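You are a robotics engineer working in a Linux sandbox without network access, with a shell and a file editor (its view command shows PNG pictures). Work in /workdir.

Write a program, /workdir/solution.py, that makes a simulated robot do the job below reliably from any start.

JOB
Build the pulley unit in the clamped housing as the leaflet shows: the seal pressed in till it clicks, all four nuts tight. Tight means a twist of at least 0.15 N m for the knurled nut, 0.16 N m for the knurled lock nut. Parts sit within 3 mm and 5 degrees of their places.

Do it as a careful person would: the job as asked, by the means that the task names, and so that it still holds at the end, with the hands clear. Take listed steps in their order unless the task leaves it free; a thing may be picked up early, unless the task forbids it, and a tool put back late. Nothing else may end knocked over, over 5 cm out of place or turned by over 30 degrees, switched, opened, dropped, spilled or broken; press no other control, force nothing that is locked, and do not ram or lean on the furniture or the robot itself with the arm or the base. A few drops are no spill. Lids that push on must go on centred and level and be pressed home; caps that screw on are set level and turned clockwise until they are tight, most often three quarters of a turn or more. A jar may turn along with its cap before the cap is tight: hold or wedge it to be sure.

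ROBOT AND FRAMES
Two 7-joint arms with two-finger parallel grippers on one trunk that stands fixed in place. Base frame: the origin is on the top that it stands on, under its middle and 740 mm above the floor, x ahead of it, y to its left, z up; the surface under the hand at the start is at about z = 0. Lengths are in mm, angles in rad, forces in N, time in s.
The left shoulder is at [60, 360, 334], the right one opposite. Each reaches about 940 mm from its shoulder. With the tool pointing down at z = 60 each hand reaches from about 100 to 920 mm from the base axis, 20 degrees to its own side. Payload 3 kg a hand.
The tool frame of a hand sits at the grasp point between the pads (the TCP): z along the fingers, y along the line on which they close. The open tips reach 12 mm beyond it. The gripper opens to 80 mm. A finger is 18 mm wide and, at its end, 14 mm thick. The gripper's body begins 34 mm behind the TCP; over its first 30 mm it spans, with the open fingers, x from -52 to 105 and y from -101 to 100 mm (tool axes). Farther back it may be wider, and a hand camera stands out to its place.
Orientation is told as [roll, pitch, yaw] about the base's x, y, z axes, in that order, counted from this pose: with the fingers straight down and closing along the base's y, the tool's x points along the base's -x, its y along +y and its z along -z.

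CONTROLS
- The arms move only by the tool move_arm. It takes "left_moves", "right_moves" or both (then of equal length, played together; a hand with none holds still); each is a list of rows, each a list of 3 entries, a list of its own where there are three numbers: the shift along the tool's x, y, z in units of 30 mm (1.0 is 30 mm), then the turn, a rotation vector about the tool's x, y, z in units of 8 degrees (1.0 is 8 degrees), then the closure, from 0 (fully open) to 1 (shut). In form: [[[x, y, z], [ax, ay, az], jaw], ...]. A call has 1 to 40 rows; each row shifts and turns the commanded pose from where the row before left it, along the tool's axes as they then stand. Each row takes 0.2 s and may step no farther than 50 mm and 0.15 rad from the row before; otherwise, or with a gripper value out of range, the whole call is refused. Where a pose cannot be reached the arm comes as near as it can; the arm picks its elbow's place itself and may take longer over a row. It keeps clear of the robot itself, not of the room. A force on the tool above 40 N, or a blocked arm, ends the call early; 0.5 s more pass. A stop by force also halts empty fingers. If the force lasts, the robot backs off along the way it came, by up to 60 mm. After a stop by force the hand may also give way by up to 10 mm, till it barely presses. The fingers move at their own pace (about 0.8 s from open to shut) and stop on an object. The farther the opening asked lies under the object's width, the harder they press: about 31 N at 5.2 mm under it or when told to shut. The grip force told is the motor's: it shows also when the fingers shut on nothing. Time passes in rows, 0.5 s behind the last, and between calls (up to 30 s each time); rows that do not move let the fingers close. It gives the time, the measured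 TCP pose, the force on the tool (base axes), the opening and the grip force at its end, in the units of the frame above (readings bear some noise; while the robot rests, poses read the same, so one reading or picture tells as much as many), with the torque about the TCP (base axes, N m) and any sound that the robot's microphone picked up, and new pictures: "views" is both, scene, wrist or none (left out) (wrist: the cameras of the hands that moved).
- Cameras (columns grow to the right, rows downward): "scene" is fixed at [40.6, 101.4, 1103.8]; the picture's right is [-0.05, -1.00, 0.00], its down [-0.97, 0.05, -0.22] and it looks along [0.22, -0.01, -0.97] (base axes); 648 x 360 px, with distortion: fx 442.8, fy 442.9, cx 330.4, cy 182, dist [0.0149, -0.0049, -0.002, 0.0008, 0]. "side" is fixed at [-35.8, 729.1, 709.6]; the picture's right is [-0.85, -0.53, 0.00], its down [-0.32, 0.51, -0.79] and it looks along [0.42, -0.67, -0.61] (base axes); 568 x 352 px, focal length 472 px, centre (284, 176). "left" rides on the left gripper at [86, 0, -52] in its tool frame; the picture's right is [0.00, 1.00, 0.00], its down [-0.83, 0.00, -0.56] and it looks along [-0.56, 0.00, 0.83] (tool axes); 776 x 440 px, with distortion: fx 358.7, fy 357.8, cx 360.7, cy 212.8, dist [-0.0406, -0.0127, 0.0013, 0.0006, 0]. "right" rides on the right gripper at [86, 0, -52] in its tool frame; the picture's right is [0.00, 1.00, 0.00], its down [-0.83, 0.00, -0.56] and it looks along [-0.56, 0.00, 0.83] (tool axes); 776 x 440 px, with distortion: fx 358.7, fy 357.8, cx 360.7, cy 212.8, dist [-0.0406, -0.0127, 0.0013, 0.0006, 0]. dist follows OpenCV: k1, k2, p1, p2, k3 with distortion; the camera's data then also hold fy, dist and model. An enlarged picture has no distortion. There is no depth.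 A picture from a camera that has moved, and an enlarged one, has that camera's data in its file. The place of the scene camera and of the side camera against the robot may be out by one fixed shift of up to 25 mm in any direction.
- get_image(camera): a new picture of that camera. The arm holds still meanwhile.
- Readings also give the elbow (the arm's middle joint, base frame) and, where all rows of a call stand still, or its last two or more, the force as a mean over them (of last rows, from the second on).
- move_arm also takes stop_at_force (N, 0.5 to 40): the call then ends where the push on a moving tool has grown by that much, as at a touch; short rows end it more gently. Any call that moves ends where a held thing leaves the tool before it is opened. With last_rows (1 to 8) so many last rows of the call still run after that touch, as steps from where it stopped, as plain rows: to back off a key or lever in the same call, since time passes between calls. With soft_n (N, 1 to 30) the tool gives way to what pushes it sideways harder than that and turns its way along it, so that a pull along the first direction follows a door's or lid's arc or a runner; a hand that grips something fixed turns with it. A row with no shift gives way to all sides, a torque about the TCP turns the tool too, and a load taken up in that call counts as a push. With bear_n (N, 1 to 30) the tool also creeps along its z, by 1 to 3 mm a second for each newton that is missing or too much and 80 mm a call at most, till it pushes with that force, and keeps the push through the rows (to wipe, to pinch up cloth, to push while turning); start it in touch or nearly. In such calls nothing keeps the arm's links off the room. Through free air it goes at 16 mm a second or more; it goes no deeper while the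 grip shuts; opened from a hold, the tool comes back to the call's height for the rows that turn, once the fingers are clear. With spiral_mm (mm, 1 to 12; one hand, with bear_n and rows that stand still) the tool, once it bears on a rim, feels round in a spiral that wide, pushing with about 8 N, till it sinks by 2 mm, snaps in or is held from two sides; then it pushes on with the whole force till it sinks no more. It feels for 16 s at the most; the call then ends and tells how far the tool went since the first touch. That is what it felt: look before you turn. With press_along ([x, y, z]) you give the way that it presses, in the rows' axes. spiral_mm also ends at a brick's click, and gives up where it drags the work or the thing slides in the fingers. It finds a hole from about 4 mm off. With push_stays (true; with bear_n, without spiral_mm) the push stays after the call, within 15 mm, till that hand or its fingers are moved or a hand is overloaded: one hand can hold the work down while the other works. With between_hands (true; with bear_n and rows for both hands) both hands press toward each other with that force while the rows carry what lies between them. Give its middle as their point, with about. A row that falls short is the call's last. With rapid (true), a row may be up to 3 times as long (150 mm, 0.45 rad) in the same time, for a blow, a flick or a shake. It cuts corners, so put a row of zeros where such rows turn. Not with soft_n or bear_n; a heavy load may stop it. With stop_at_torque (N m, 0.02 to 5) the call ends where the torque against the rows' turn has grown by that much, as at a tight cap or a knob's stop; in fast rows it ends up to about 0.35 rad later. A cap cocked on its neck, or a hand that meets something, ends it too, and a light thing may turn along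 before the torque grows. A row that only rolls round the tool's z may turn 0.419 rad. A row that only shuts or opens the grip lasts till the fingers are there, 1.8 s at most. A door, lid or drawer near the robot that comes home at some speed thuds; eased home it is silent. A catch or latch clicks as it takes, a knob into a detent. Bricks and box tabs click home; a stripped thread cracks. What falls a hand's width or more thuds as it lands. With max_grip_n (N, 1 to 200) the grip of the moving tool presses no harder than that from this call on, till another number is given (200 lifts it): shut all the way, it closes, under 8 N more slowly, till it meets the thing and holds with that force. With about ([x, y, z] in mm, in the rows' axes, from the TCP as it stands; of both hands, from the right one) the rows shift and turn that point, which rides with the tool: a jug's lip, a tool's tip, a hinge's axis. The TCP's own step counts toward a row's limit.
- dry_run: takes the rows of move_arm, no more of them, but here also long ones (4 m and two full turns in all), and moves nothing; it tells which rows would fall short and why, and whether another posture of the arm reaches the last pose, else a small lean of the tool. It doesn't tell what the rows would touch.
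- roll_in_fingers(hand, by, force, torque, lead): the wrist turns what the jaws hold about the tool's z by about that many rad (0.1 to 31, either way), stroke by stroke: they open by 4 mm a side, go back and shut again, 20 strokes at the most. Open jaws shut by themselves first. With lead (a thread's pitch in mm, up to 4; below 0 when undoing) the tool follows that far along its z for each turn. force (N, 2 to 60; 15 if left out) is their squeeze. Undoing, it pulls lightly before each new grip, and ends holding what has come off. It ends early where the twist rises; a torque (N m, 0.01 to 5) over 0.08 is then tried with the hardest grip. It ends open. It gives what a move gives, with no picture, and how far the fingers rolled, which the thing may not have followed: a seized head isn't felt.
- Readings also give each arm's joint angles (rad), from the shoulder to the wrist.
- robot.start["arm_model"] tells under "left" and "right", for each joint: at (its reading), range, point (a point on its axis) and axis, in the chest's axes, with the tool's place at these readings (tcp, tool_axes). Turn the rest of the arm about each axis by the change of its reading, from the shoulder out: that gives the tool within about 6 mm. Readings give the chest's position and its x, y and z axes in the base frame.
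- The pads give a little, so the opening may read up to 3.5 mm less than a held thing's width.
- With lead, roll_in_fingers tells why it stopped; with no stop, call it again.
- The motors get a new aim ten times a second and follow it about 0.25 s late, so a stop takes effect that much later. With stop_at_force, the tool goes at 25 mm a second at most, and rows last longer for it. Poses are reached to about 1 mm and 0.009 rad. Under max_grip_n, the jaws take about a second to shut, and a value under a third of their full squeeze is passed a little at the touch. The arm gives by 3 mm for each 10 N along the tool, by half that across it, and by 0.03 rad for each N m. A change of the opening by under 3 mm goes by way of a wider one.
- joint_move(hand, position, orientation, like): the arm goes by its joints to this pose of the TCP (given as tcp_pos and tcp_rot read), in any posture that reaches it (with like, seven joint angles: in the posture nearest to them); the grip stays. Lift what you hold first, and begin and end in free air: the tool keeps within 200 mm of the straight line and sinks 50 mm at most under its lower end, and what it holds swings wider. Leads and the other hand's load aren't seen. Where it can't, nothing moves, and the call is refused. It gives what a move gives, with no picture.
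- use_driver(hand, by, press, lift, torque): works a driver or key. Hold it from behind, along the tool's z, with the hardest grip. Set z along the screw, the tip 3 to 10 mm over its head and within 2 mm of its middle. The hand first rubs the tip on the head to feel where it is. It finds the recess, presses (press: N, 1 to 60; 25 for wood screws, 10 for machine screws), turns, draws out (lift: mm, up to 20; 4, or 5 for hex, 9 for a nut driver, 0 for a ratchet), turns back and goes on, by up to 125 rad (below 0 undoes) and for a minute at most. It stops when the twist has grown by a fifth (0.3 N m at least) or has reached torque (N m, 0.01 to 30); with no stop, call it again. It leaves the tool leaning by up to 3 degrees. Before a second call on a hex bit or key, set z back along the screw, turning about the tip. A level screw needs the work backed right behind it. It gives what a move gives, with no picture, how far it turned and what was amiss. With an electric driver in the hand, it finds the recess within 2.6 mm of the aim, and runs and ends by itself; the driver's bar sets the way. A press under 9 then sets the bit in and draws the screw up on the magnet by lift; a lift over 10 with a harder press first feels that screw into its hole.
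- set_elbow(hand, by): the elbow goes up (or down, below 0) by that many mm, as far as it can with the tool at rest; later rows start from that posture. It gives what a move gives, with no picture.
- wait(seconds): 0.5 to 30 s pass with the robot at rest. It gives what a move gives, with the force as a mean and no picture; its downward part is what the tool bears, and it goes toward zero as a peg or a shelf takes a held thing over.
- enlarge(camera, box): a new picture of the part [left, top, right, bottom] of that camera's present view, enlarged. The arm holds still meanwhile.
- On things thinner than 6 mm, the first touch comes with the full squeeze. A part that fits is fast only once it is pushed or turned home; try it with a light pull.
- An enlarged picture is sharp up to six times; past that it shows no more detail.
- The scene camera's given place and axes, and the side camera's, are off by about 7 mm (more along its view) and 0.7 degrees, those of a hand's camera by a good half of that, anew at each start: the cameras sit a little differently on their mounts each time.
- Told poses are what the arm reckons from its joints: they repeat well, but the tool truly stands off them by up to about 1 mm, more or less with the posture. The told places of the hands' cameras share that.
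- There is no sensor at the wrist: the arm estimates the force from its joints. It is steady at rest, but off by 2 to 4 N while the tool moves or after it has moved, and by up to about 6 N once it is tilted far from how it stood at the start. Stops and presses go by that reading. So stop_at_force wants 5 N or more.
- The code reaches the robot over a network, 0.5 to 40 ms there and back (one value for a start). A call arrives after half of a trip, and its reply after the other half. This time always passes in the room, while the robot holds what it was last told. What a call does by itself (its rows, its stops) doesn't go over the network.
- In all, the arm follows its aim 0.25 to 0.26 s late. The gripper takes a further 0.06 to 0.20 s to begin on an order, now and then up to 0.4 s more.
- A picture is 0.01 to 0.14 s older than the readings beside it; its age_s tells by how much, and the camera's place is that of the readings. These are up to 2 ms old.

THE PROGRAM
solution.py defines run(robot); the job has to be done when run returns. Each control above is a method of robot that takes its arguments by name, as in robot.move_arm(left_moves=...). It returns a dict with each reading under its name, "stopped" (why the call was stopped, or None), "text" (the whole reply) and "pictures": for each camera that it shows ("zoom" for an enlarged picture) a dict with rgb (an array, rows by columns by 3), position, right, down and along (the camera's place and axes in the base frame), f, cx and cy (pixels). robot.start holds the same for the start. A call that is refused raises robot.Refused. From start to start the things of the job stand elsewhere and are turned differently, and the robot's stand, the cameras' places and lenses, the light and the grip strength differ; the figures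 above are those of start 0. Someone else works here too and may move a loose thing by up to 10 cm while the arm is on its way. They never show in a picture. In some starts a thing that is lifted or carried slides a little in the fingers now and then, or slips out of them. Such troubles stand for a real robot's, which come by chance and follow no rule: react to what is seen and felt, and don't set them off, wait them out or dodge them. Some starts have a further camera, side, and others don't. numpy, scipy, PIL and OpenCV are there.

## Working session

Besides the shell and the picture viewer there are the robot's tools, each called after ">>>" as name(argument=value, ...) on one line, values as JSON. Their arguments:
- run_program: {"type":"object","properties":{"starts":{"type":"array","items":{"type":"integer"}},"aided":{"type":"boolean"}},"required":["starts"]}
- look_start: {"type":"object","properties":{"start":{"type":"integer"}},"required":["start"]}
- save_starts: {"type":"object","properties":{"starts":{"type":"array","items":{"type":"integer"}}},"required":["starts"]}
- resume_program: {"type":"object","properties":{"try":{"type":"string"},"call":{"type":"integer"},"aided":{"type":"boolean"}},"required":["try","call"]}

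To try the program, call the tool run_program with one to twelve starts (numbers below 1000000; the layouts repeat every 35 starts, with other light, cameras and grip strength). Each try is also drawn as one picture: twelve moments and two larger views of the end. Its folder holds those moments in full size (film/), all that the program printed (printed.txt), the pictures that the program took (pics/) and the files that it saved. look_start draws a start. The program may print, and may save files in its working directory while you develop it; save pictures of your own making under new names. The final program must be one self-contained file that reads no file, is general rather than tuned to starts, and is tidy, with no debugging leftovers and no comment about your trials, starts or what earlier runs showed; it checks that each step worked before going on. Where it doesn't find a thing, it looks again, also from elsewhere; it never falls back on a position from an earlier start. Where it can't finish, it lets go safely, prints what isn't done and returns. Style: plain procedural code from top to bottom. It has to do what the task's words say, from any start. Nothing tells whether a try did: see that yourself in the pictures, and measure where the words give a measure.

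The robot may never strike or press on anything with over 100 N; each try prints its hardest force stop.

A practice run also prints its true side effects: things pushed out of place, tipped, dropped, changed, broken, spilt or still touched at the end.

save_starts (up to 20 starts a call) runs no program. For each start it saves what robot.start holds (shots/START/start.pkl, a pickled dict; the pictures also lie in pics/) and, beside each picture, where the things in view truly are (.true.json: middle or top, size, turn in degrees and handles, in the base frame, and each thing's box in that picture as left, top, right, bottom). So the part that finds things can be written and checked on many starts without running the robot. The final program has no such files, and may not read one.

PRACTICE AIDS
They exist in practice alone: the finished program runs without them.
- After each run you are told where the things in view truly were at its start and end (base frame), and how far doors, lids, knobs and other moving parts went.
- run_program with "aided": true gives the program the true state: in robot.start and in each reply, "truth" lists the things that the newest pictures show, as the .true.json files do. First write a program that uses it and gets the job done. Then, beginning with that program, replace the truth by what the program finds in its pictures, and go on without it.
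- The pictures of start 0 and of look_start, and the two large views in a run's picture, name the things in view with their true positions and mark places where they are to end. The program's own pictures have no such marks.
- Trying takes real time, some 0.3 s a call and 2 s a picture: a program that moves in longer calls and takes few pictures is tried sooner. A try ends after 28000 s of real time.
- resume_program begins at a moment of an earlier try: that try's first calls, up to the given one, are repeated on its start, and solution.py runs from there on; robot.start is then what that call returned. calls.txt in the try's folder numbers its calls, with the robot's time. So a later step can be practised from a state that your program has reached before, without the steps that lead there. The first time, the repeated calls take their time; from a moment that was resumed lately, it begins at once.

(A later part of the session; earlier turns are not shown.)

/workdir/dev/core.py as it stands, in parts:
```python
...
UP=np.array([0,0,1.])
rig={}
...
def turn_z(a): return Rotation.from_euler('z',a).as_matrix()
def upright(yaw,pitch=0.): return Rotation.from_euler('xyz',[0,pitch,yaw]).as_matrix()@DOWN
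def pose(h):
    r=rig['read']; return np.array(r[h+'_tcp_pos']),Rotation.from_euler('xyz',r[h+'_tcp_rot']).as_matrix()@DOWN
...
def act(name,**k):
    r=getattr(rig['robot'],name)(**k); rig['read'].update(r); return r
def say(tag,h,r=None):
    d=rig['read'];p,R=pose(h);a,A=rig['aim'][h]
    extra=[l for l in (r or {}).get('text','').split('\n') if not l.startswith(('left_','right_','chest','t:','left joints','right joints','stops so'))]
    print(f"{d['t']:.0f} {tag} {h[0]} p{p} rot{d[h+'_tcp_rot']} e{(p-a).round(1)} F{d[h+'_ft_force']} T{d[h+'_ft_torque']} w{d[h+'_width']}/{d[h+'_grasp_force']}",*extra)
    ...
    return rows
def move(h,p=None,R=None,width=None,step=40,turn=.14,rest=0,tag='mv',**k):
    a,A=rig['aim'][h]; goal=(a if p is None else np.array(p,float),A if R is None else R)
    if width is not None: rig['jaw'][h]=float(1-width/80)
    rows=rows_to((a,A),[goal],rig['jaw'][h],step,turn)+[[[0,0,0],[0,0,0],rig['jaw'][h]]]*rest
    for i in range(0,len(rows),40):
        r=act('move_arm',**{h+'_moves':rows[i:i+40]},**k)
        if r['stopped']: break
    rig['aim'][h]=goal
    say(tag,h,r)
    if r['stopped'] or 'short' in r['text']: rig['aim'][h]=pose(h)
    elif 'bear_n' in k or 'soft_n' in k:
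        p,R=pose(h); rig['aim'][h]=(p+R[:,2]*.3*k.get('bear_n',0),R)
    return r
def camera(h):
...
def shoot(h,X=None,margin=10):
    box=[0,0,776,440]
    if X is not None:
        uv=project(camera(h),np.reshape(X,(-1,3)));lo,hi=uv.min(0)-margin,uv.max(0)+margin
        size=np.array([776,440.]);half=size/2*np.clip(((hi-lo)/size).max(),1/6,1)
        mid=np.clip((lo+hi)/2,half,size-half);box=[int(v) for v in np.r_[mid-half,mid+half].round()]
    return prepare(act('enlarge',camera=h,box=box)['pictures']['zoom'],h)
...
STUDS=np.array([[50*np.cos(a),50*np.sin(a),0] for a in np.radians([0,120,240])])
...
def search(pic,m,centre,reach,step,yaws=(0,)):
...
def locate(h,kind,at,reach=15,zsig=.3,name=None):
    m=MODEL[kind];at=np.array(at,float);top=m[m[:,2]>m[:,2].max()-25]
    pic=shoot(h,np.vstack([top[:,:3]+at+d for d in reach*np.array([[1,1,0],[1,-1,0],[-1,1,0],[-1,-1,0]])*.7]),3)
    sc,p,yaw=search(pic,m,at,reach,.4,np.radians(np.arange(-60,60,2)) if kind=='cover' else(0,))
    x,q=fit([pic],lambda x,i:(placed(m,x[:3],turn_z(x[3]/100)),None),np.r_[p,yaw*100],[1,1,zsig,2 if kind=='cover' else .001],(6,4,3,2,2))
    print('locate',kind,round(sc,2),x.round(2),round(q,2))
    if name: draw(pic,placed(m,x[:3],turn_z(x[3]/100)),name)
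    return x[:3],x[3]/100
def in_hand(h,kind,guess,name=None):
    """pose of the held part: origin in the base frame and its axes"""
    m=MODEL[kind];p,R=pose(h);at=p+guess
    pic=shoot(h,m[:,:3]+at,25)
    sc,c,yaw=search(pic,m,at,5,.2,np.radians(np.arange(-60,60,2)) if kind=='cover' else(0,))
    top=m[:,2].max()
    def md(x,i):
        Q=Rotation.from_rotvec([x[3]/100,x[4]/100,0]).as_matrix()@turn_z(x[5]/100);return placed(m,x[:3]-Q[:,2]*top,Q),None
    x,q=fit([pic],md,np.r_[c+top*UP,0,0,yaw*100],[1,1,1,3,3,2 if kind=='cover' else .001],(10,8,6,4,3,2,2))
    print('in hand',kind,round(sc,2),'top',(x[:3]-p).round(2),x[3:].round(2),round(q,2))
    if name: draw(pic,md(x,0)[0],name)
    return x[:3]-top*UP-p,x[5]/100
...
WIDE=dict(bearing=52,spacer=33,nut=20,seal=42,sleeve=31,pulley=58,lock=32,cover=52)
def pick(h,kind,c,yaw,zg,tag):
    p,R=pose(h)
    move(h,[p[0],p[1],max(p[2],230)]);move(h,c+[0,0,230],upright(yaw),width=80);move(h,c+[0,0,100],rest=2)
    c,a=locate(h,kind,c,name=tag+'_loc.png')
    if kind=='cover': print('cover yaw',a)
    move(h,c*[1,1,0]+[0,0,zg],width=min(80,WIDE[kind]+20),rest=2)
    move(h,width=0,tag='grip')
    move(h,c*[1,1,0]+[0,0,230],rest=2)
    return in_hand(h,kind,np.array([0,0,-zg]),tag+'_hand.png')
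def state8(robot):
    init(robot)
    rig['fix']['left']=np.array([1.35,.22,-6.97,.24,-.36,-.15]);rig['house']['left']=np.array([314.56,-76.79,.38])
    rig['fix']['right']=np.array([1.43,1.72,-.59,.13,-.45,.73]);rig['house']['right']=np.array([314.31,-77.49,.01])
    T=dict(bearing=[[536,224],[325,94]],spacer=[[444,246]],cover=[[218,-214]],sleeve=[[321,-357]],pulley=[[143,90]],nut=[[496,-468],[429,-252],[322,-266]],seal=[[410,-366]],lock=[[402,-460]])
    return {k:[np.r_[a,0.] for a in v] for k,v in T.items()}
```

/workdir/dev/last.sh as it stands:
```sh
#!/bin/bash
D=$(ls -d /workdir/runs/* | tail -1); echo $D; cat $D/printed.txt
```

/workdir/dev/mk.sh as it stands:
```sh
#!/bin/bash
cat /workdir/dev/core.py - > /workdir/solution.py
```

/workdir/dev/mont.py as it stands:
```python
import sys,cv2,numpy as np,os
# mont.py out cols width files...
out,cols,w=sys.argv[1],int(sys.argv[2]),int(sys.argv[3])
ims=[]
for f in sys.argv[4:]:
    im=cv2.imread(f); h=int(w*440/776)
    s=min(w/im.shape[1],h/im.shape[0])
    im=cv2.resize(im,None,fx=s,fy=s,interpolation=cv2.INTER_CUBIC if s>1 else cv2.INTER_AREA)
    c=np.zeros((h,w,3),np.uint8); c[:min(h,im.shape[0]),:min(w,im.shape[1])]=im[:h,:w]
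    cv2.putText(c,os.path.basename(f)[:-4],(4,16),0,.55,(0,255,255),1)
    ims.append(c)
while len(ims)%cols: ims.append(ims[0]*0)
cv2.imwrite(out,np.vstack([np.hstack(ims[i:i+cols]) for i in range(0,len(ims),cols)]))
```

View /workdir/tmp/m.png

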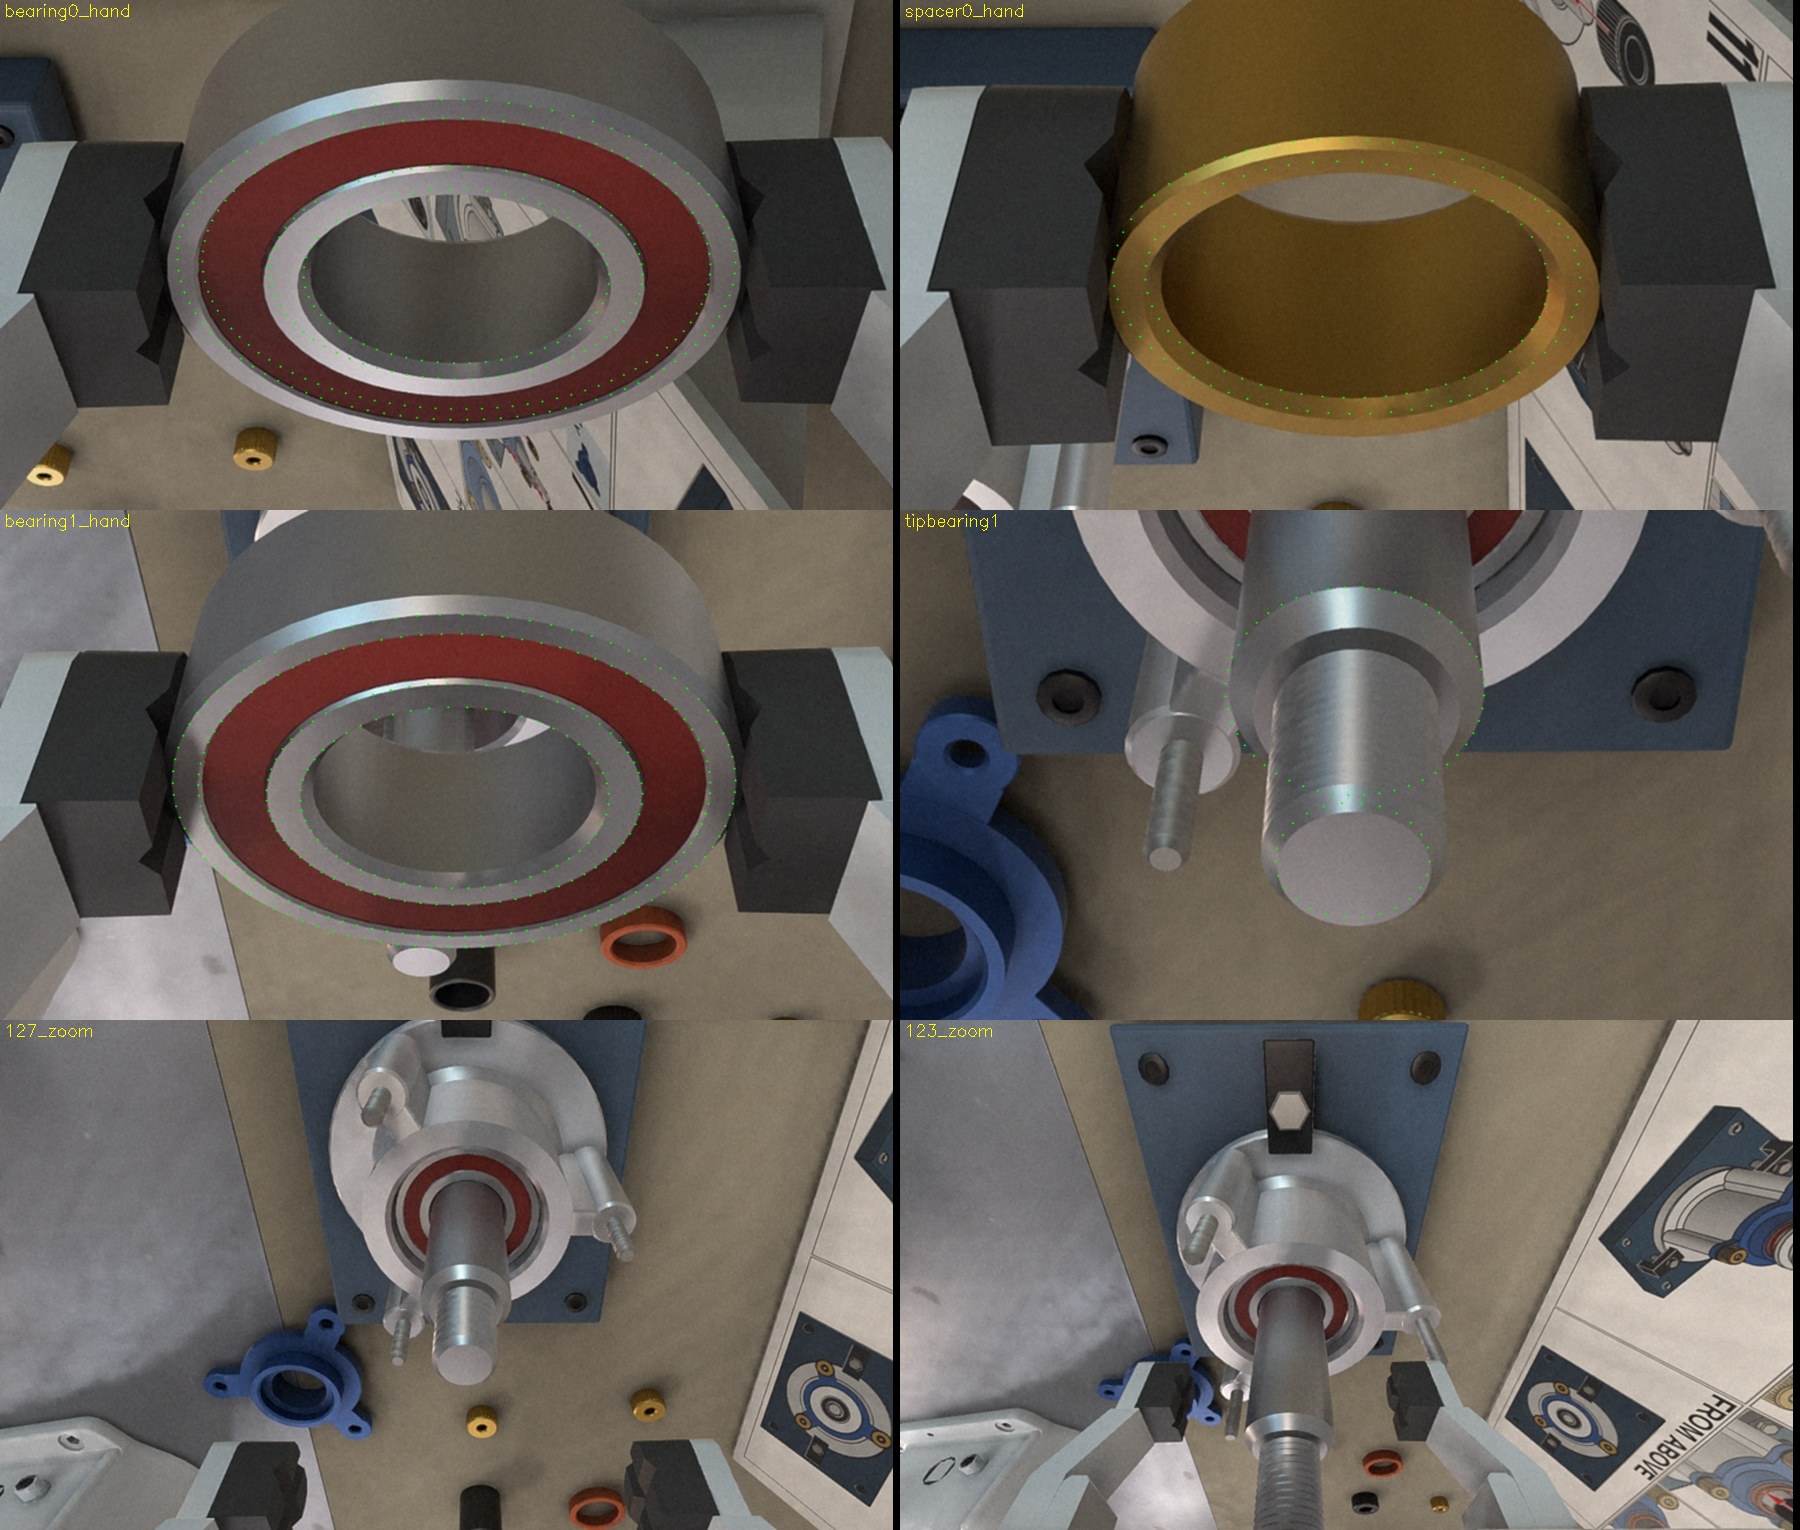

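```bash
cd /workdir; python - <<'E'
s=open('dev/core.py').read()
s=s.replace('''def move(h,p=None,R=None,width=None,step=40,turn=.14,rest=0,tag='mv',**k):
    a,A=rig['aim'][h]; goal=(a if p is None else np.array(p,float),A if R is None else R)
''','''def move(h,p=None,R=None,width=None,step=40,turn=.14,rest=0,tag='mv',sync=True,**k):
    a,A=rig['aim'][h]; goal=(a if p is None else np.array(p,float),A if R is None else R)
    if sync and (p is not None): a,A=pose(h)
''')
s=s.replace('''    if r['stopped'] or 'short' in r['text']: rig['aim'][h]=pose(h)
    elif 'bear_n' in k or 'soft_n' in k:
        p,R=pose(h); rig['aim'][h]=(p+R[:,2]*.3*k.get('bear_n',0),R)
''','''    if r['stopped'] or 'short' in r['text'] or 'bear_n' in k or 'soft_n' in k: rig['aim'][h]=(pose(h)[0],goal[1] if not r['stopped'] else pose(h)[1])
''')
s=s.replace('''    sc,c,yaw=search(pic,m,at,5,.2,np.radians(np.arange(-60,60,2)) if kind=='cover' else(0,))
    top=''','''    sc,c,yaw=max((search(pic,m,at+dz*UP,4,.25,yaws) for dz in np.arange(-3,3.1,1)),key=lambda t:t[0])
    top=''').replace("def in_hand(h,kind,guess,name=None):","def in_hand(h,kind,guess,name=None,yaws=(0,)):")
s=s[:s.index('def pick(')]+'''def pick(h,kind,c,yaw,zg,tag):
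    p,R=pose(h)
    move(h,[p[0],p[1],max(p[2],230)]);move(h,c+[0,0,230],upright(yaw),width=80);move(h,c+[0,0,100],rest=2)
    c,a=locate(h,kind,c,name=tag+'_loc.png')
    if kind=='cover': print('cover yaw',a)
    move(h,c*[1,1,0]+[0,0,zg+25],width=min(80,WIDE[kind]+20),rest=1)
    move(h,c*[1,1,0]+[0,0,zg],rest=1)
    move(h,width=0,tag='grip')
    move(h,c*[1,1,0]+[0,0,230],rest=2)
    return in_hand(h,kind,np.array([0,0,-zg]),tag+'_hand.png',a+np.radians([-2,0,2]) if kind=='cover' else(0,))
'''+s[s.index('def state8'):]
open('dev/core.py','w').write(s)
E
dev/mk.sh <<'E'
def yaw_of(h): return rig['read'][h+'_tcp_rot'][2]
def run(robot):
    T=state8(robot);h='left';H=rig['house'][h]
    o,a=pick(h,'cover',T['cover'][0],-1.57,26,'cover')
    print(o,a)
    d=(-a+np.pi/3)%(2*np.pi/3)-np.pi/3; y=yaw_of(h)+d; o=turn_z(d)@o
    move(h,(H-o)*[1,1,0]+[0,0,230],upright(y)); move(h,H-o+[0,0,170],rest=2); shoot(h)
    move(h,H-o+[0,0,120],step=8,rest=1); shoot(h)
    move(h,H*[1,1,0]-o*[1,1,0]+[0,0,120],step=2,stop_at_force=8,tag='down'); shoot(h)
    move(h,width=64,rest=3,tag='open'); shoot(h)
    move(h,H+[0,0,200],rest=2); shoot(h,H+[[70,70,60],[-70,-70,160]])
    move(h,[300,300,250])
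    h='right';H=rig['house'][h]
    o,a=pick(h,'nut',T['nut'][1],0.,16,'nut')
    S=H+STUDS[0]
    move(h,(S-o)*[1,1,0]+[0,0,230],upright(0)); move(h,S-o+[0,0,130],rest=2); shoot(h)
    move(h,S-o+[0,0,114],step=4,rest=1); shoot(h,S+[[20,20,95],[-20,-20,130]])
    move(h,S-o+[0,0,90],step=1,stop_at_force=7,tag='down'); shoot(h,S+[[20,20,95],[-20,-20,130]])
    move(h,rest=4,bear_n=5,tag='bear')
    act('get_image',camera='scene')
E
```

```text
(no output)
```

>>> resume_program(try="009_start8", call=104)

```text
start 8: the program ran to its end; ended at 178 s after 41 calls; force stops 1, the hardest at 52 N; side effects: bu nut1 is still touched; picture: runs/010_start8/film.png
truly, at the start (base frame, mm): shaft middle [280.0, 221.0, 73.0], turned -74.0 degrees; ball bearing middle [536.0, 224.0, 8.0], turned 85.0 degrees; ball bearing middle [325.0, 94.0, 8.0], turned 14.0 degrees; brass spacer middle [444.0, 246.0, 8.0], turned 104.0 degrees; blue cover middle [218.0, -214.0, 12.0], turned -27.0 degrees; black sleeve middle [321.0, -357.0, 18.0], turned -118.0 degrees; belt pulley middle [143.0, 90.0, 10.0], turned 113.0 degrees; knurled nut middle [496.0, -468.0, 6.0], turned -42.0 degrees; knurled nut middle [429.0, -252.0, 6.0], turned 65.0 degrees; knurled nut middle [322.0, -266.0, 6.0], turned -109.0 degrees; shaft seal middle [410.0, -366.0, 5.0], turned 26.0 degrees; knurled lock nut middle [402.0, -460.0, 7.0], turned -3.0 degrees; leaflet middle [583.0, -91.0, 133.0], turned -87.0 degrees; shaft holder middle [420.0, 99.0, 8.0], turned -90.0 degrees
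truly, at the end (base frame, mm): shaft middle [315.0, -76.0, 85.0], turned -90.0 degrees; ball bearing middle [315.0, -76.0, 44.0], turned 85.0 degrees; ball bearing middle [325.0, 94.0, 8.0], turned 14.0 degrees; brass spacer middle [315.0, -76.0, 59.0], turned 55.0 degrees; blue cover middle [309.0, -65.0, 95.0], turned 30.0 degrees; black sleeve middle [321.0, -357.0, 18.0], turned -118.0 degrees; belt pulley middle [143.0, 90.0, 10.0], turned 113.0 degrees; knurled nut middle [496.0, -468.0, 6.0], turned -42.0 degrees; knurled nut middle [365.0, -76.0, 107.0], turned 67.0 degrees; knurled nut middle [322.0, -266.0, 6.0], turned -109.0 degrees; shaft seal middle [410.0, -366.0, 5.0], turned 26.0 degrees; knurled lock nut middle [402.0, -460.0, 7.0], turned -3.0 degrees; leaflet middle [583.0, -91.0, 133.0], turned -87.0 degrees; shaft holder middle [420.0, 99.0, 8.0], turned -90.0 degrees
top); the commanded pose is now the measured one
153 down l p[315.6 -78.2 127.5] rot[0.007, -0.003, -0.581] e[ 1.  -1.5  7.5] F[-0.1, 1.5, -0.3] T[-0.1, -0.11, 0.11] w51.2/33.8 stopped in row 24 (left hand): the force on the tool changed by as much as was asked; the commanded pose now lies on the row's line, as far along as the tool got
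154 open l p[314.5 -78.4 127.4] rot[0.014, 0.002, -0.581] e[-1.1 -0.2 -0.1] F[0.2, -0.1, 0.0] T[0.15, 0.11, 0.05] w64.2/0.0
156 mv l p[314.6 -76.3 201. ] rot[0.0, -0.004, -0.581] e[0.  0.5 0.6] F[0.7, -0.8, -0.6] T[-0.08, -0.03, 0.0] w64.2/0.0
158 mv l p[300.5 300.7 249.8] rot[0.005, -0.002, -0.586] e[ 0.5  0.7 -0.2] F[0.8, -0.7, -1.2] T[-0.04, -0.02, -0.18] w64.2/0.0
159 mv r p[ 398.9 -350.3  299.3] rot[0.0, -0.001, 0.497] e[-0.1 -0.1  0. ] F[-0.4, -1.7, -2.1] T[0.26, 0.14, 0.21] w80.0/0.0
160 mv r p[ 428.7 -251.8  230.7] rot[0.0, 0.004, -0.005] e[-0.3  0.2  0.7] F[0.4, -0.6, -1.1] T[0.11, 0.12, 0.15] w80.0/0.1
162 mv r p[ 430.  -252.    99.9] rot[0.002, -0.003, 0.007] e[ 1.   0.  -0.1] F[0.4, -1.4, -1.2] T[0.12, 0.28, -0.03] w80.0/0.1
locate nut 0.8 [ 4.2587e+02 -2.5358e+02 -4.0000e-02  0.0000e+00] 0.23
163 mv r p[ 425.3 -253.6   40.4] rot[-0.002, 0.0, -0.002] e[-0.6 -0.  -0.6] F[0.5, -1.7, -0.5] T[0.29, 0.06, 0.25] w40.0/0.1
164 mv r p[ 426.6 -253.4   16.3] rot[-0.002, 0.0, -0.003] e[0.7 0.2 0.3] F[-0.5, -1.4, -0.5] T[0.24, 0.13, 0.2] w40.0/0.0
165 grip r p[ 426.6 -253.4   16.3] rot[-0.002, 0.0, -0.003] e[0.7 0.2 0.3] F[-0.6, -1.0, -0.4] T[0.24, 0.12, 0.19] w17.9/34.1
168 mv r p[ 424.7 -254.8  229.8] rot[0.002, -0.002, 0.006] e[-1.2 -1.2 -0.2] F[1.9, -1.6, -1.1] T[0.3, 0.15, 0.07] w17.9/33.7
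in hand nut 0.88 top [ 0.52 -0.63 -4.03] [ 0.73 -0.03  0.  ] 0.83
169 mv r p[364.2 -75.8 229.8] rot[0.0, -0.003, -0.004] e[ 0.4  1.1 -0.2] F[0.6, -1.5, -1.2] T[0.34, 0.11, 0.22] w17.9/33.9
171 mv r p[364.9 -77.5 146.7] rot[-0.002, 0.004, 0.0] e[ 1.1 -0.6  0.7] F[0.3, -0.1, -0.6] T[0.25, 0.0, 0.3] w17.9/34.1
173 mv r p[362.9 -76.9 129.6] rot[-0.002, 0.004, 0.0] e[-0.9 -0.  -0.4] F[-0.2, -0.5, -0.5] T[0.15, -0.03, 0.23] w17.9/33.9
176 down r p[363. -77. 117.] rot[-0.002, -0.007, 0.0] e[-0.8 -0.1 11. ] F[-0.8, -1.3, 1.1] T[0.25, -0.08, 0.22] w17.9/34.3 stopped in row 15 (right hand): the force on the tool changed by as much as was asked; the commanded pose now lies on the row's line, as far along as the tool got
178 bear r p[363.  -77.  116.9] rot[-0.002, -0.007, 0.0] e[ 0.   0.  -0.1] F[-1.7, -2.1, 4.8] T[0.24, -0.03, 0.24] w17.9/34.8
```

```bash
cd /workdir; R=runs/010_start8; head -20 $R/printed.txt; ls $R/pics; tail -42 $R/calls.txt | tr '\n' ';'; P=($(ls $R/pics/*zoom.png | tail -12)); python dev/mont.py tmp/m.png 3 660 $R/cover_hand.png ${P[@]:2:5} $R/nut_loc.png $R/nut_hand.png ${P[@]:9:3} $R/cover_loc.png
```

```text
129 mv l p[315.2 -76.2 244.4] rot[-0.003, 0.002, -1.571] e[0.  0.1 0. ] F[-0.1, 0.0, -1.4] T[-0.13, 0.07, -0.02] w63.7/0.1
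132 mv l p[ 217.  -214.1  229.6] rot[0.0, 0.003, -1.571] e[-1.  -0.1 -0.4] F[0.5, 1.3, -1.5] T[-0.28, 0.17, 0.0] w79.5/0.0
134 mv l p[ 218.5 -214.3  100.7] rot[-0.002, -0.002, -1.569] e[ 0.5 -0.3  0.7] F[-0.2, -0.3, -0.5] T[0.03, 0.12, 0.11] w79.5/0.0
locate cover 0.75 [ 2.1189e+02 -2.2558e+02  5.0000e-02 -9.8340e+01] 0.66
cover yaw -0.9834191398066447
136 mv l p[ 212.5 -225.5   50.8] rot[0.005, -0.004, -1.569] e[ 0.6  0.1 -0.2] F[-1.6, -0.2, 0.4] T[-0.02, -0.11, -0.06] w71.5/0.1
137 mv l p[ 211.4 -225.5   25.8] rot[-0.004, 0.003, -1.569] e[-0.5  0.1 -0.2] F[-1.5, -0.1, 0.0] T[-0.12, -0.12, 0.0] w71.5/0.2
138 grip l p[ 211.4 -225.5   25.9] rot[-0.005, 0.003, -1.569] e[-0.5  0.1 -0.1] F[-0.3, 0.4, -0.2] T[-0.19, 0.06, 0.07] w51.4/33.9
141 mv l p[ 211.5 -225.6  230.2] rot[-0.002, -0.002, -1.571] e[-0.4 -0.   0.2] F[-0.6, 0.4, -0.6] T[-0.23, 0.04, -0.04] w51.4/34.3
in hand cover 0.57 top [-0.09  0.   -1.65] [ -0.28  -0.22 -98.65] 0.58
[-9.28302325e-02  9.87876150e-04 -2.56491027e+01] -0.9864585656931253
144 mv l p[315.1 -76.5 230.4] rot[0.011, -0.004, -0.586] e[0.5 0.2 0.4] F[-0.7, -1.3, -1.6] T[0.12, -0.01, -0.22] w51.4/34.1
145 mv l p[314.5 -77.2 196.1] rot[-0.007, -0.002, -0.588] e[-0.1 -0.5  0.1] F[0.4, 0.2, -1.3] T[-0.15, 0.11, 0.02] w51.4/34.1
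147 mv l p[315.8 -78.8 166. ] rot[0.009, 0.005, -0.583] e[ 1.2 -2.1 20. ] F[0.3, -0.9, -2.2] T[0.08, -0.04, -0.03] w51.4/34.4 stopped in row 8 (left hand): the force on the tool passed its limit at 52 N (the readings are from after the stop); the commanded pose is now the measured one
153 down l p[315.6 -78.2 127.5] rot[0.007, -0.003, -0.581] e[ 1.  -1.5  7.5] F[-0.1, 1.5, -0.3] T[-0.1, -0.11, 0.11] w51.2/33.8 stopped in row 24 (left hand): the force on the tool changed by as much as was asked; the commanded pose now lies on the row's line, as far along as the tool got
154 open l p[314.5 -78.4 127.4] rot[0.014, 0.002, -0.581] e[-1.1 -0.2 -0.1] F[0.2, -0.1, 0.0] T[0.15, 0.11, 0.05] w64.2/0.0
156 mv l p[314.6 -76.3 201. ] rot[0.0, -0.004, -0.581] e[0.  0.5 0.6] F[0.7, -0.8, -0.6] T[-0.08, -0.03, 0.0] w64.2/0.0
158 mv l p[300.5 300.7 249.8] rot[0.005, -0.002, -0.586] e[ 0.5  0.7 -0.2] F[0.8, -0.7, -1.2] T[-0.04, -0.02, -0.18] w64.2/0.0
159 mv r p[ 398.9 -350.3  299.3] rot[0.0, -0.001, 0.497] e[-0.1 -0.1  0. ] F[-0.4, -1.7, -2.1] T[0.26, 0.14, 0.21] w80.0/0.0
160 mv r p[ 428.7 -251.8  230.7] rot[0.0, 0.004, -0.005] e[-0.3  0.2  0.7] F[0.4, -0.6, -1.1] T[0.11, 0.12, 0.15] w80.0/0.1
128_zoom.json
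128_zoom.png
129_left.json
129_left.png
130_right.json
130_right.png
135_zoom.json
135_zoom.png
141_zoom.json
141_zoom.png
144_zoom.json
144_zoom.png
146_zoom.json
146_zoom.png
149_zoom.json
149_zoom.png
151_zoom.json
151_zoom.png
153_zoom.json
153_zoom.png
159_zoom.json
159_zoom.png
164_zoom.json
164_zoom.png
168_zoom.json
168_zoom.png
170_zoom.json
170_zoom.png
172_zoom.json
172_zoom.png
174_scene.json
174_scene.png
104 128.2 s enlarge;105 128.3 s get_image;106 128.3 s get_image;107 129.1 s move_arm;108 131.8 s move_arm;109 133.5 s move_arm;110 133.5 s enlarge;111 135.9 s move_arm;112 136.8 s move_arm;113 138.4 s move_arm;114 140.6 s move_arm;115 140.6 s enlarge;116 144.2 s move_arm;117 145.4 s move_arm;118 145.4 s enlarge;119 147.4 s move_arm;120 147.4 s enlarge;121 152.7 s move_arm;122 152.7 s enlarge;123 154.3 s move_arm;124 154.3 s enlarge;125 155.6 s move_arm;126 155.7 s enlarge;127 158.3 s move_arm;128 159.0 s move_arm;129 160.3 s move_arm;130 162.1 s move_arm;131 162.1 s enlarge;132 163.3 s move_arm;133 164.2 s move_arm;134 165.4 s move_arm;135 167.5 s move_arm;136 167.5 s enlarge;137 169.3 s move_arm;138 170.9 s move_arm;139 170.9 s enlarge;140 172.7 s move_arm;141 172.7 s enlarge;142 176.2 s move_arm;143 176.2 s enlarge;144 177.7 s move_arm;145 177.8 s get_image;
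```

View /workdir/tmp/m.png

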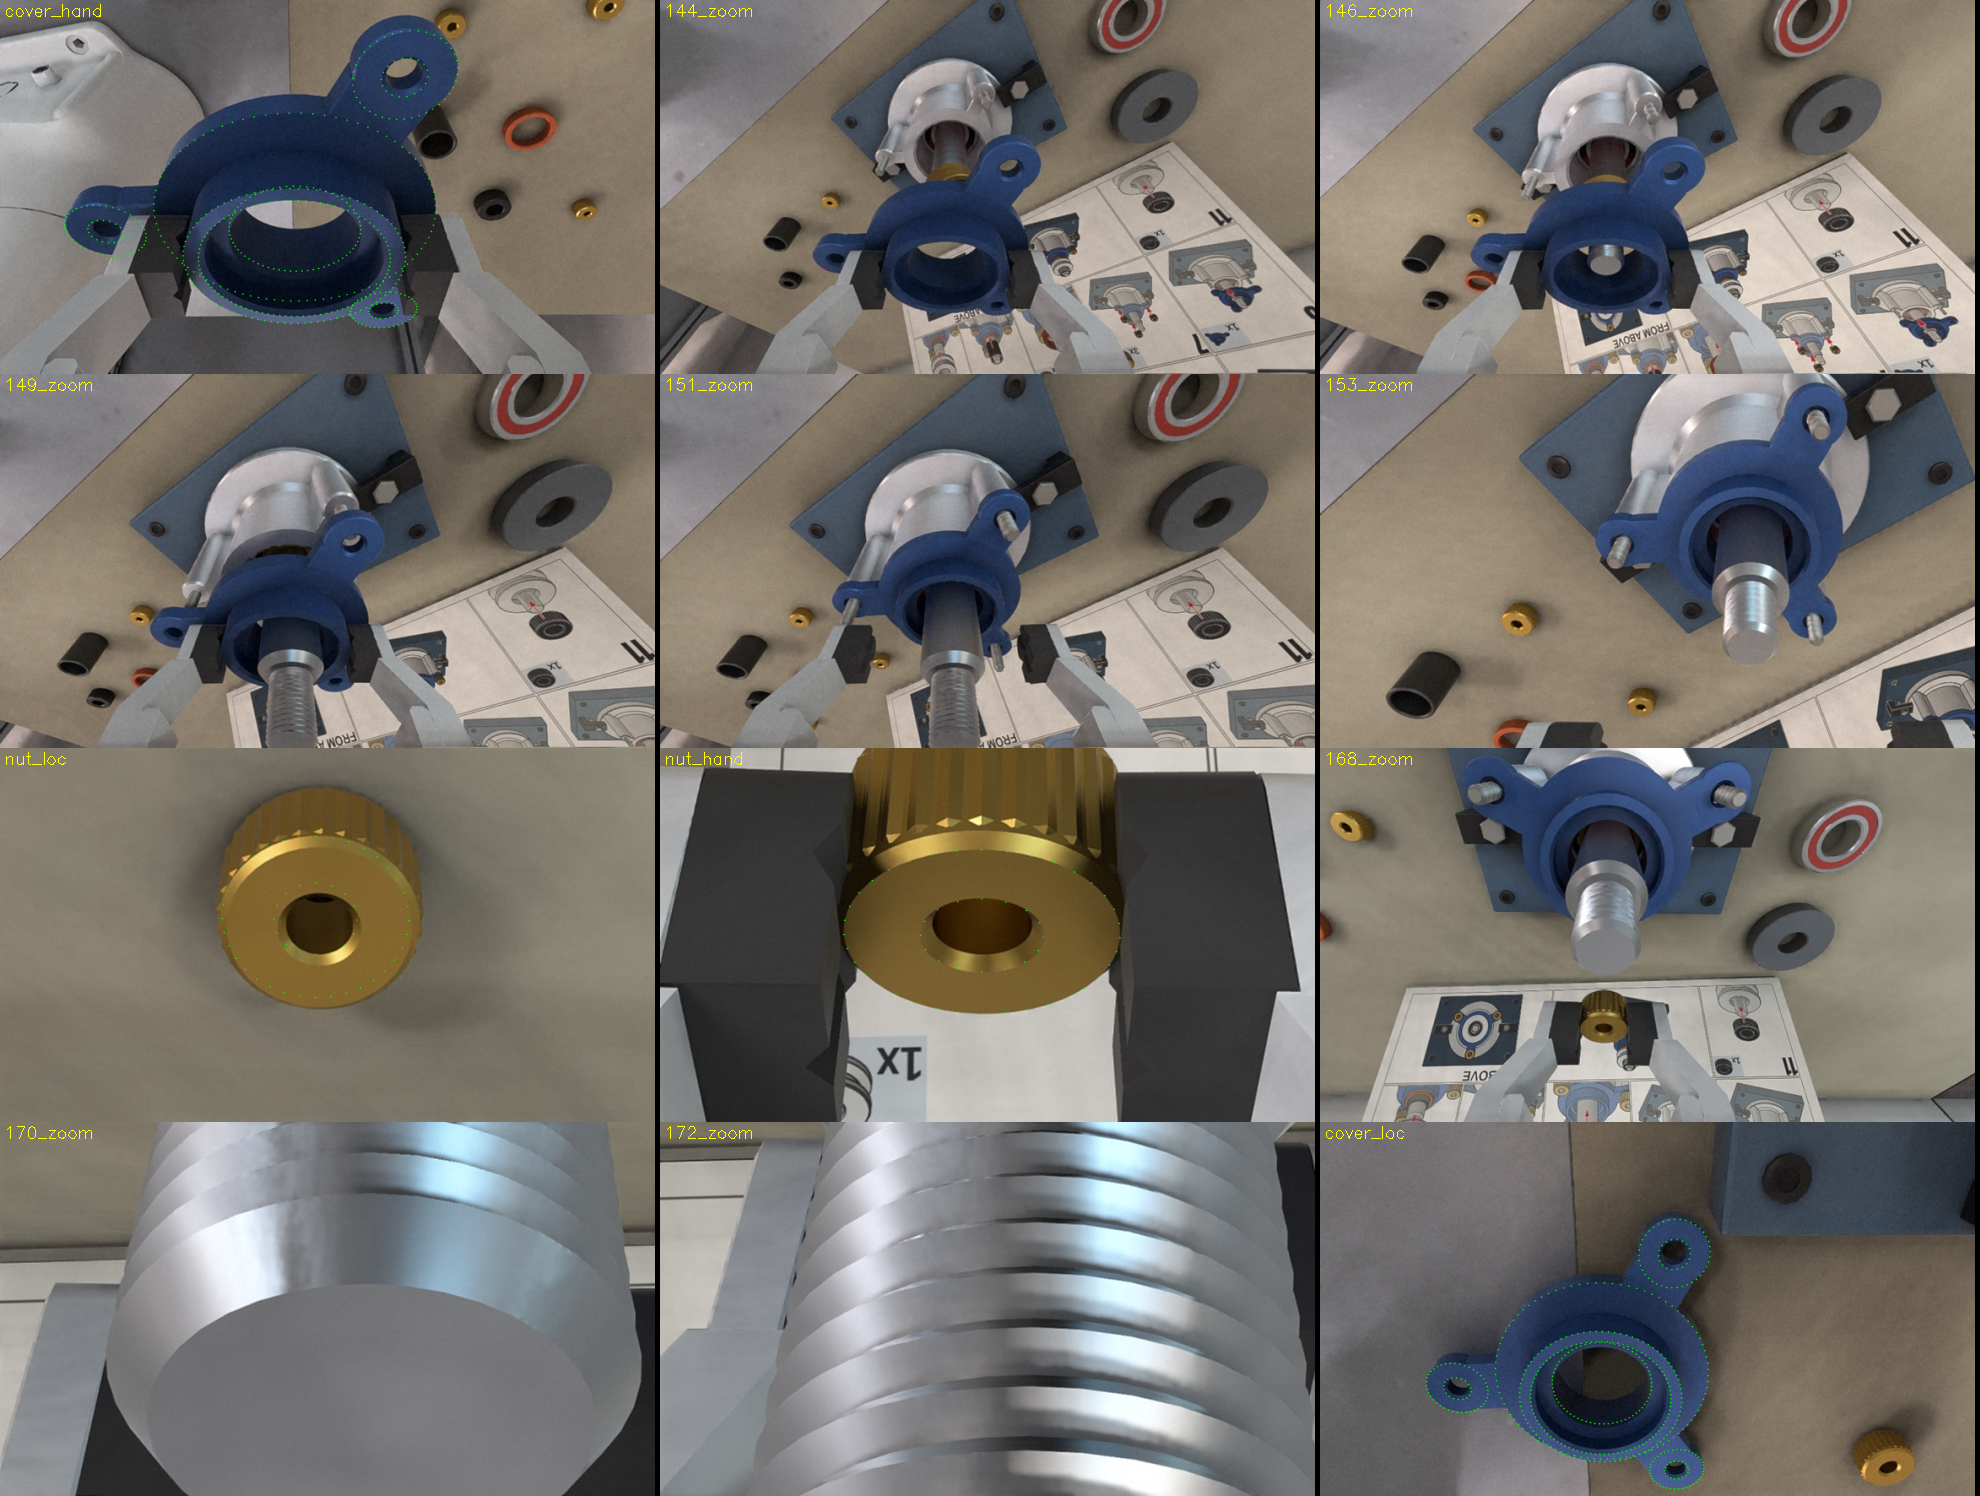

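```bash
cd /workdir; dev/mk.sh <<'E'
def run(robot):
    T=state8(robot);h='right';H=rig['house'][h]
    rig['aim'][h]=(pose(h)[0],upright(0))
    for i in range(34):
        r=move(h,R=upright(-.75),bear_n=4,stop_at_torque=.17,tag='turn%d'%i)
        if r['stopped']: 
            move(h,rest=3,tag='rest')
            break
        move(h,width=27,tag='open')
        move(h,R=upright(.75),tag='back')
        move(h,width=0,tag='shut')
        if i%8==0: shoot(h,H+STUDS[0]+[[20,20,95],[-20,-20,130]])
    shoot(h)
E
```

```text
(no output)
```

>>> resume_program(try="010_start8", call=145)

```text
start 8: the program ran to its end; ended at 196 s after 18 calls; force stops 1, the hardest at 52 N; side effects: bu nut1 is still touched; picture: runs/011_start8/film.png
truly, at the start (base frame, mm): shaft middle [280.0, 221.0, 73.0], turned -74.0 degrees; ball bearing middle [536.0, 224.0, 8.0], turned 85.0 degrees; ball bearing middle [325.0, 94.0, 8.0], turned 14.0 degrees; brass spacer middle [444.0, 246.0, 8.0], turned 104.0 degrees; blue cover middle [218.0, -214.0, 12.0], turned -27.0 degrees; black sleeve middle [321.0, -357.0, 18.0], turned -118.0 degrees; belt pulley middle [143.0, 90.0, 10.0], turned 113.0 degrees; knurled nut middle [496.0, -468.0, 6.0], turned -42.0 degrees; knurled nut middle [429.0, -252.0, 6.0], turned 65.0 degrees; knurled nut middle [322.0, -266.0, 6.0], turned -109.0 degrees; shaft seal middle [410.0, -366.0, 5.0], turned 26.0 degrees; knurled lock nut middle [402.0, -460.0, 7.0], turned -3.0 degrees; leaflet middle [583.0, -91.0, 133.0], turned -87.0 degrees; shaft holder middle [420.0, 99.0, 8.0], turned -90.0 degrees
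truly, at the end (base frame, mm): shaft middle [315.0, -76.0, 85.0], turned -90.0 degrees; ball bearing middle [315.0, -76.0, 44.0], turned 85.0 degrees; ball bearing middle [325.0, 94.0, 8.0], turned 14.0 degrees; brass spacer middle [315.0, -76.0, 59.0], turned 55.0 degrees; blue cover middle [309.0, -65.0, 95.0], turned 30.0 degrees; black sleeve middle [321.0, -357.0, 18.0], turned -118.0 degrees; belt pulley middle [143.0, 90.0, 10.0], turned 113.0 degrees; knurled nut middle [365.0, -76.0, 106.0], turned -177.0 degrees; knurled nut middle [322.0, -266.0, 6.0], turned -109.0 degrees; shaft seal middle [410.0, -366.0, 5.0], turned 26.0 degrees; knurled lock nut middle [402.0, -460.0, 7.0], turned -3.0 degrees; shaft holder middle [420.0, 99.0, 8.0], turned -90.0 degrees; leaflet middle [583.0, -91.0, 133.0], turned -87.0 degrees
179 turn0 r p[363.3 -76.2 116.8] rot[0.004, -0.002, -0.754] e[ 0.3  0.6 -0.2] F[-2.6, 2.7, 2.5] T[0.17, 0.16, 0.26] w17.9/34.1
181 open r p[363.3 -76.2 116.8] rot[0.004, -0.002, -0.756] e[0. 0. 0.] F[-0.7, -0.4, -0.4] T[0.14, 0.19, 0.19] w26.9/0.1
182 back r p[364.  -76.8 116. ] rot[0.003, -0.004, 0.757] e[ 0.7 -0.6 -0.8] F[0.2, -2.4, -0.1] T[0.38, 0.0, 0.38] w26.9/0.1
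183 shut r p[364.1 -77.1 116. ] rot[0.003, -0.003, 0.754] e[ 0.8 -0.9 -0.8] F[1.3, -3.4, -1.5] T[0.28, -0.02, 0.4] w17.9/34.5
185 turn1 r p[364.1 -76.6 115.7] rot[0.007, -0.003, -0.75] e[ 0.8 -0.4 -1.1] F[1.3, 0.3, 3.7] T[-0.06, 0.05, 0.18] w17.9/34.1
186 open r p[364.1 -76.6 115.7] rot[0.007, -0.002, -0.749] e[0. 0. 0.] F[-0.2, 0.2, -1.1] T[0.03, -0.04, 0.11] w26.9/0.0
188 back r p[363.4 -76.6 113.8] rot[-0.002, -0.004, 0.756] e[-0.7  0.  -1.9] F[-0.6, -1.4, -1.0] T[0.23, 0.07, 0.12] w26.9/0.0
189 shut r p[363.7 -77.4 114.1] rot[-0.002, -0.004, 0.754] e[-0.4 -0.8 -1.6] F[2.0, -3.0, -1.3] T[0.14, 0.13, 0.16] w17.9/34.2
190 turn2 r p[363.9 -76.4 113.9] rot[0.007, -0.003, -0.754] e[-0.2  0.2 -1.8] F[-1.9, -1.6, 5.4] T[0.0, 0.15, 0.32] w17.9/33.8
192 open r p[363.8 -76.5 113.8] rot[0.007, -0.003, -0.756] e[-0.1 -0.1 -0.1] F[-0.5, -0.7, -1.1] T[-0.01, 0.1, 0.28] w26.9/0.0
193 back r p[364.  -77.5 112.7] rot[0.003, -0.005, 0.759] e[ 0.1 -1.1 -1.2] F[-0.2, -0.5, -0.9] T[0.26, -0.05, 0.03] w26.9/0.0
194 shut r p[364.3 -77.  112.7] rot[0.002, -0.005, 0.754] e[ 0.4 -0.6 -1.2] F[3.7, 0.0, -1.0] T[0.26, 0.02, 0.04] w17.9/34.6
195 turn3 r p[364.3 -76.9 112.5] rot[0.0, -0.007, 0.442] e[ 0.4 -0.5 -1.4] F[0.2, -2.4, -1.2] T[0.21, 0.12, 0.23] w17.9/34.6 stopped in row 2 (right hand): the torque grew by the amount asked; the commanded pose is now the measured one
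196 rest r p[364.3 -76.9 112.5] rot[0.0, -0.007, 0.44] e[0. 0. 0.] F[-0.3, -1.7, -1.3] T[0.21, 0.1, 0.25] w17.9/34.1
```

```bash
cd /workdir; dev/last.sh | cut -c1-230 | grep -v -e back -e open | head -80
```

```text
/workdir/runs/011_start8
179 turn0 r p[363.3 -76.2 116.8] rot[0.004, -0.002, -0.754] e[ 0.3  0.6 -0.2] F[-2.6, 2.7, 2.5] T[0.17, 0.16, 0.26] w17.9/34.1
183 shut r p[364.1 -77.1 116. ] rot[0.003, -0.003, 0.754] e[ 0.8 -0.9 -0.8] F[1.3, -3.4, -1.5] T[0.28, -0.02, 0.4] w17.9/34.5
185 turn1 r p[364.1 -76.6 115.7] rot[0.007, -0.003, -0.75] e[ 0.8 -0.4 -1.1] F[1.3, 0.3, 3.7] T[-0.06, 0.05, 0.18] w17.9/34.1
189 shut r p[363.7 -77.4 114.1] rot[-0.002, -0.004, 0.754] e[-0.4 -0.8 -1.6] F[2.0, -3.0, -1.3] T[0.14, 0.13, 0.16] w17.9/34.2
190 turn2 r p[363.9 -76.4 113.9] rot[0.007, -0.003, -0.754] e[-0.2  0.2 -1.8] F[-1.9, -1.6, 5.4] T[0.0, 0.15, 0.32] w17.9/33.8
194 shut r p[364.3 -77.  112.7] rot[0.002, -0.005, 0.754] e[ 0.4 -0.6 -1.2] F[3.7, 0.0, -1.0] T[0.26, 0.02, 0.04] w17.9/34.6
195 turn3 r p[364.3 -76.9 112.5] rot[0.0, -0.007, 0.442] e[ 0.4 -0.5 -1.4] F[0.2, -2.4, -1.2] T[0.21, 0.12, 0.23] w17.9/34.6 stopped in row 2 (right hand): the torque grew by the amount asked; the commanded pose is now the measure
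196 rest r p[364.3 -76.9 112.5] rot[0.0, -0.007, 0.44] e[0. 0. 0.] F[-0.3, -1.7, -1.3] T[0.21, 0.1, 0.25] w17.9/34.1
```

```bash
cd /workdir; dev/mk.sh <<'E'
def run(robot):
    T=state8(robot);h='right';H=rig['house'][h]
    move(h,width=27); move(h,[364.2,-77,114],upright(.75),rest=2)
    for by in(.5,2.,31,31,31):
        r=act('roll_in_fingers',hand=h,by=by,force=15,torque=.2,lead=1.);say('roll',h,r)
        shoot(h,H+STUDS[0]+[[20,20,95],[-20,-20,130]])
    print(r['text'])
    shoot(h)
E
```

```text
(no output)
```

>>> resume_program(try="010_start8", call=145)

```text
start 8: the program ran to its end; ended at 400 s after 15 calls; force stops 0; side effects: none; picture: runs/012_start8/film.png
truly, at the start (base frame, mm): shaft middle [280.0, 221.0, 73.0], turned -74.0 degrees; ball bearing middle [536.0, 224.0, 8.0], turned 85.0 degrees; ball bearing middle [325.0, 94.0, 8.0], turned 14.0 degrees; brass spacer middle [444.0, 246.0, 8.0], turned 104.0 degrees; blue cover middle [218.0, -214.0, 12.0], turned -27.0 degrees; black sleeve middle [321.0, -357.0, 18.0], turned -118.0 degrees; belt pulley middle [143.0, 90.0, 10.0], turned 113.0 degrees; knurled nut middle [496.0, -468.0, 6.0], turned -42.0 degrees; knurled nut middle [429.0, -252.0, 6.0], turned 65.0 degrees; knurled nut middle [322.0, -266.0, 6.0], turned -109.0 degrees; shaft seal middle [410.0, -366.0, 5.0], turned 26.0 degrees; knurled lock nut middle [402.0, -460.0, 7.0], turned -3.0 degrees; leaflet middle [583.0, -91.0, 133.0], turned -87.0 degrees; shaft holder middle [420.0, 99.0, 8.0], turned -90.0 degrees
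truly, at the end (base frame, mm): shaft middle [315.0, -76.0, 85.0], turned -90.0 degrees; ball bearing middle [325.0, 94.0, 8.0], turned 14.0 degrees; blue cover middle [309.0, -65.0, 95.0], turned 30.0 degrees; black sleeve middle [321.0, -357.0, 18.0], turned -118.0 degrees; belt pulley middle [143.0, 90.0, 10.0], turned 113.0 degrees; knurled nut middle [496.0, -468.0, 6.0], turned -42.0 degrees; knurled nut middle [365.0, -76.0, 103.0], turned -78.0 degrees; shaft seal middle [410.0, -366.0, 5.0], turned 26.0 degrees; knurled lock nut middle [402.0, -460.0, 7.0], turned -3.0 degrees; leaflet middle [583.0, -91.0, 133.0], turned -87.0 degrees; shaft holder middle [420.0, 99.0, 8.0], turned -90.0 degrees
180 mv r p[363.  -76.8 117. ] rot[-0.002, -0.007, 0.0] e[0. 0. 0.] F[-0.2, -1.0, 1.1] T[0.22, 0.05, 0.17] w26.9/0.1
182 mv r p[364.7 -77.1 112.2] rot[0.003, 0.002, 0.751] e[ 0.5 -0.1 -1.8] F[0.5, -1.4, -1.4] T[0.22, 0.09, 0.12] w26.9/0.1
187 roll r p[364.6 -76.8 112.1] rot[0.002, 0.002, 0.254] e[ 0.4  0.2 -1.9] F[0.0, -1.3, -1.4] T[0.18, 0.06, 0.02] w29.1/0.1 fingers rolled: 0.506 strokes: 1
202 roll r p[364.4 -76.9 112.1] rot[-0.002, -0.001, -0.693] e[ 0.2  0.1 -1.9] F[1.1, -0.7, -0.4] T[0.29, 0.29, 0.07] w29.4/0.0 fingers rolled: 2.007 strokes: 2
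272 roll r p[364.2 -76.4 118.7] rot[-0.009, -0.014, -0.785] e[0.  0.6 4.7] F[-0.3, -1.1, -1.4] T[0.19, -0.07, 0.34] w80.0/0.0 fingers rolled: 3.334 strokes: 3
336 roll r p[364.4 -76.7 117.2] rot[-0.014, -0.007, -0.79] e[0.2 0.3 3.2] F[0.3, 0.0, -0.8] T[0.05, 0.2, 0.24] w31.2/0.1 fingers rolled: 8.063 strokes: 8
400 roll r p[364.6 -76.9 118.9] rot[-0.014, -0.009, -0.97] e[0.4 0.1 4.9] F[0.0, -0.9, -0.9] T[0.24, 0.19, 0.17] w31.0/0.0 fingers rolled: 7.54 strokes: 7
t: 400.3
left_tcp_pos: [301.1, 299.9, 250.5]
left_tcp_rot: [0.007, 0.0, -0.584]
left_ft_force: [-0.7, 0.6, -0.6]
left_mean force: [-0.85, 0.55, -0.6]
left_ft_torque: [-0.18, 0.03, -0.13]
left_width: 64.2
left_grasp_force: 0.1
left_joint angles: [-0.314, -1.124, 0.656, 3.032, 0.625, 1.206, -0.827]
left_elbow: [-168.1, 233.0, 530.1]
right_tcp_pos: [364.6, -76.9, 118.9]
right_tcp_rot: [-0.014, -0.009, -0.97]
right_ft_force: [0.0, -0.9, -0.9]
right_mean force: [0.1, -0.81, -1.16]
right_ft_torque: [0.24, 0.19, 0.17]
right_width: 31.0
right_grasp_force: 0.0
right_joint angles: [0.456, 0.058, 0.286, 2.669, -0.052, 0.435, 1.761]
right_elbow: [137.0, -296.1, 645.0]
chest position: [0.0, -0.2, 333.9]
chest axes: [[1.0, 0.0, 0.0], [0.0, 1.0, 0.0], [0.0, 0.0, 1.0]]
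stops so far: 1, the hardest at 52 N
fingers rolled: 7.54
strokes: 7
```

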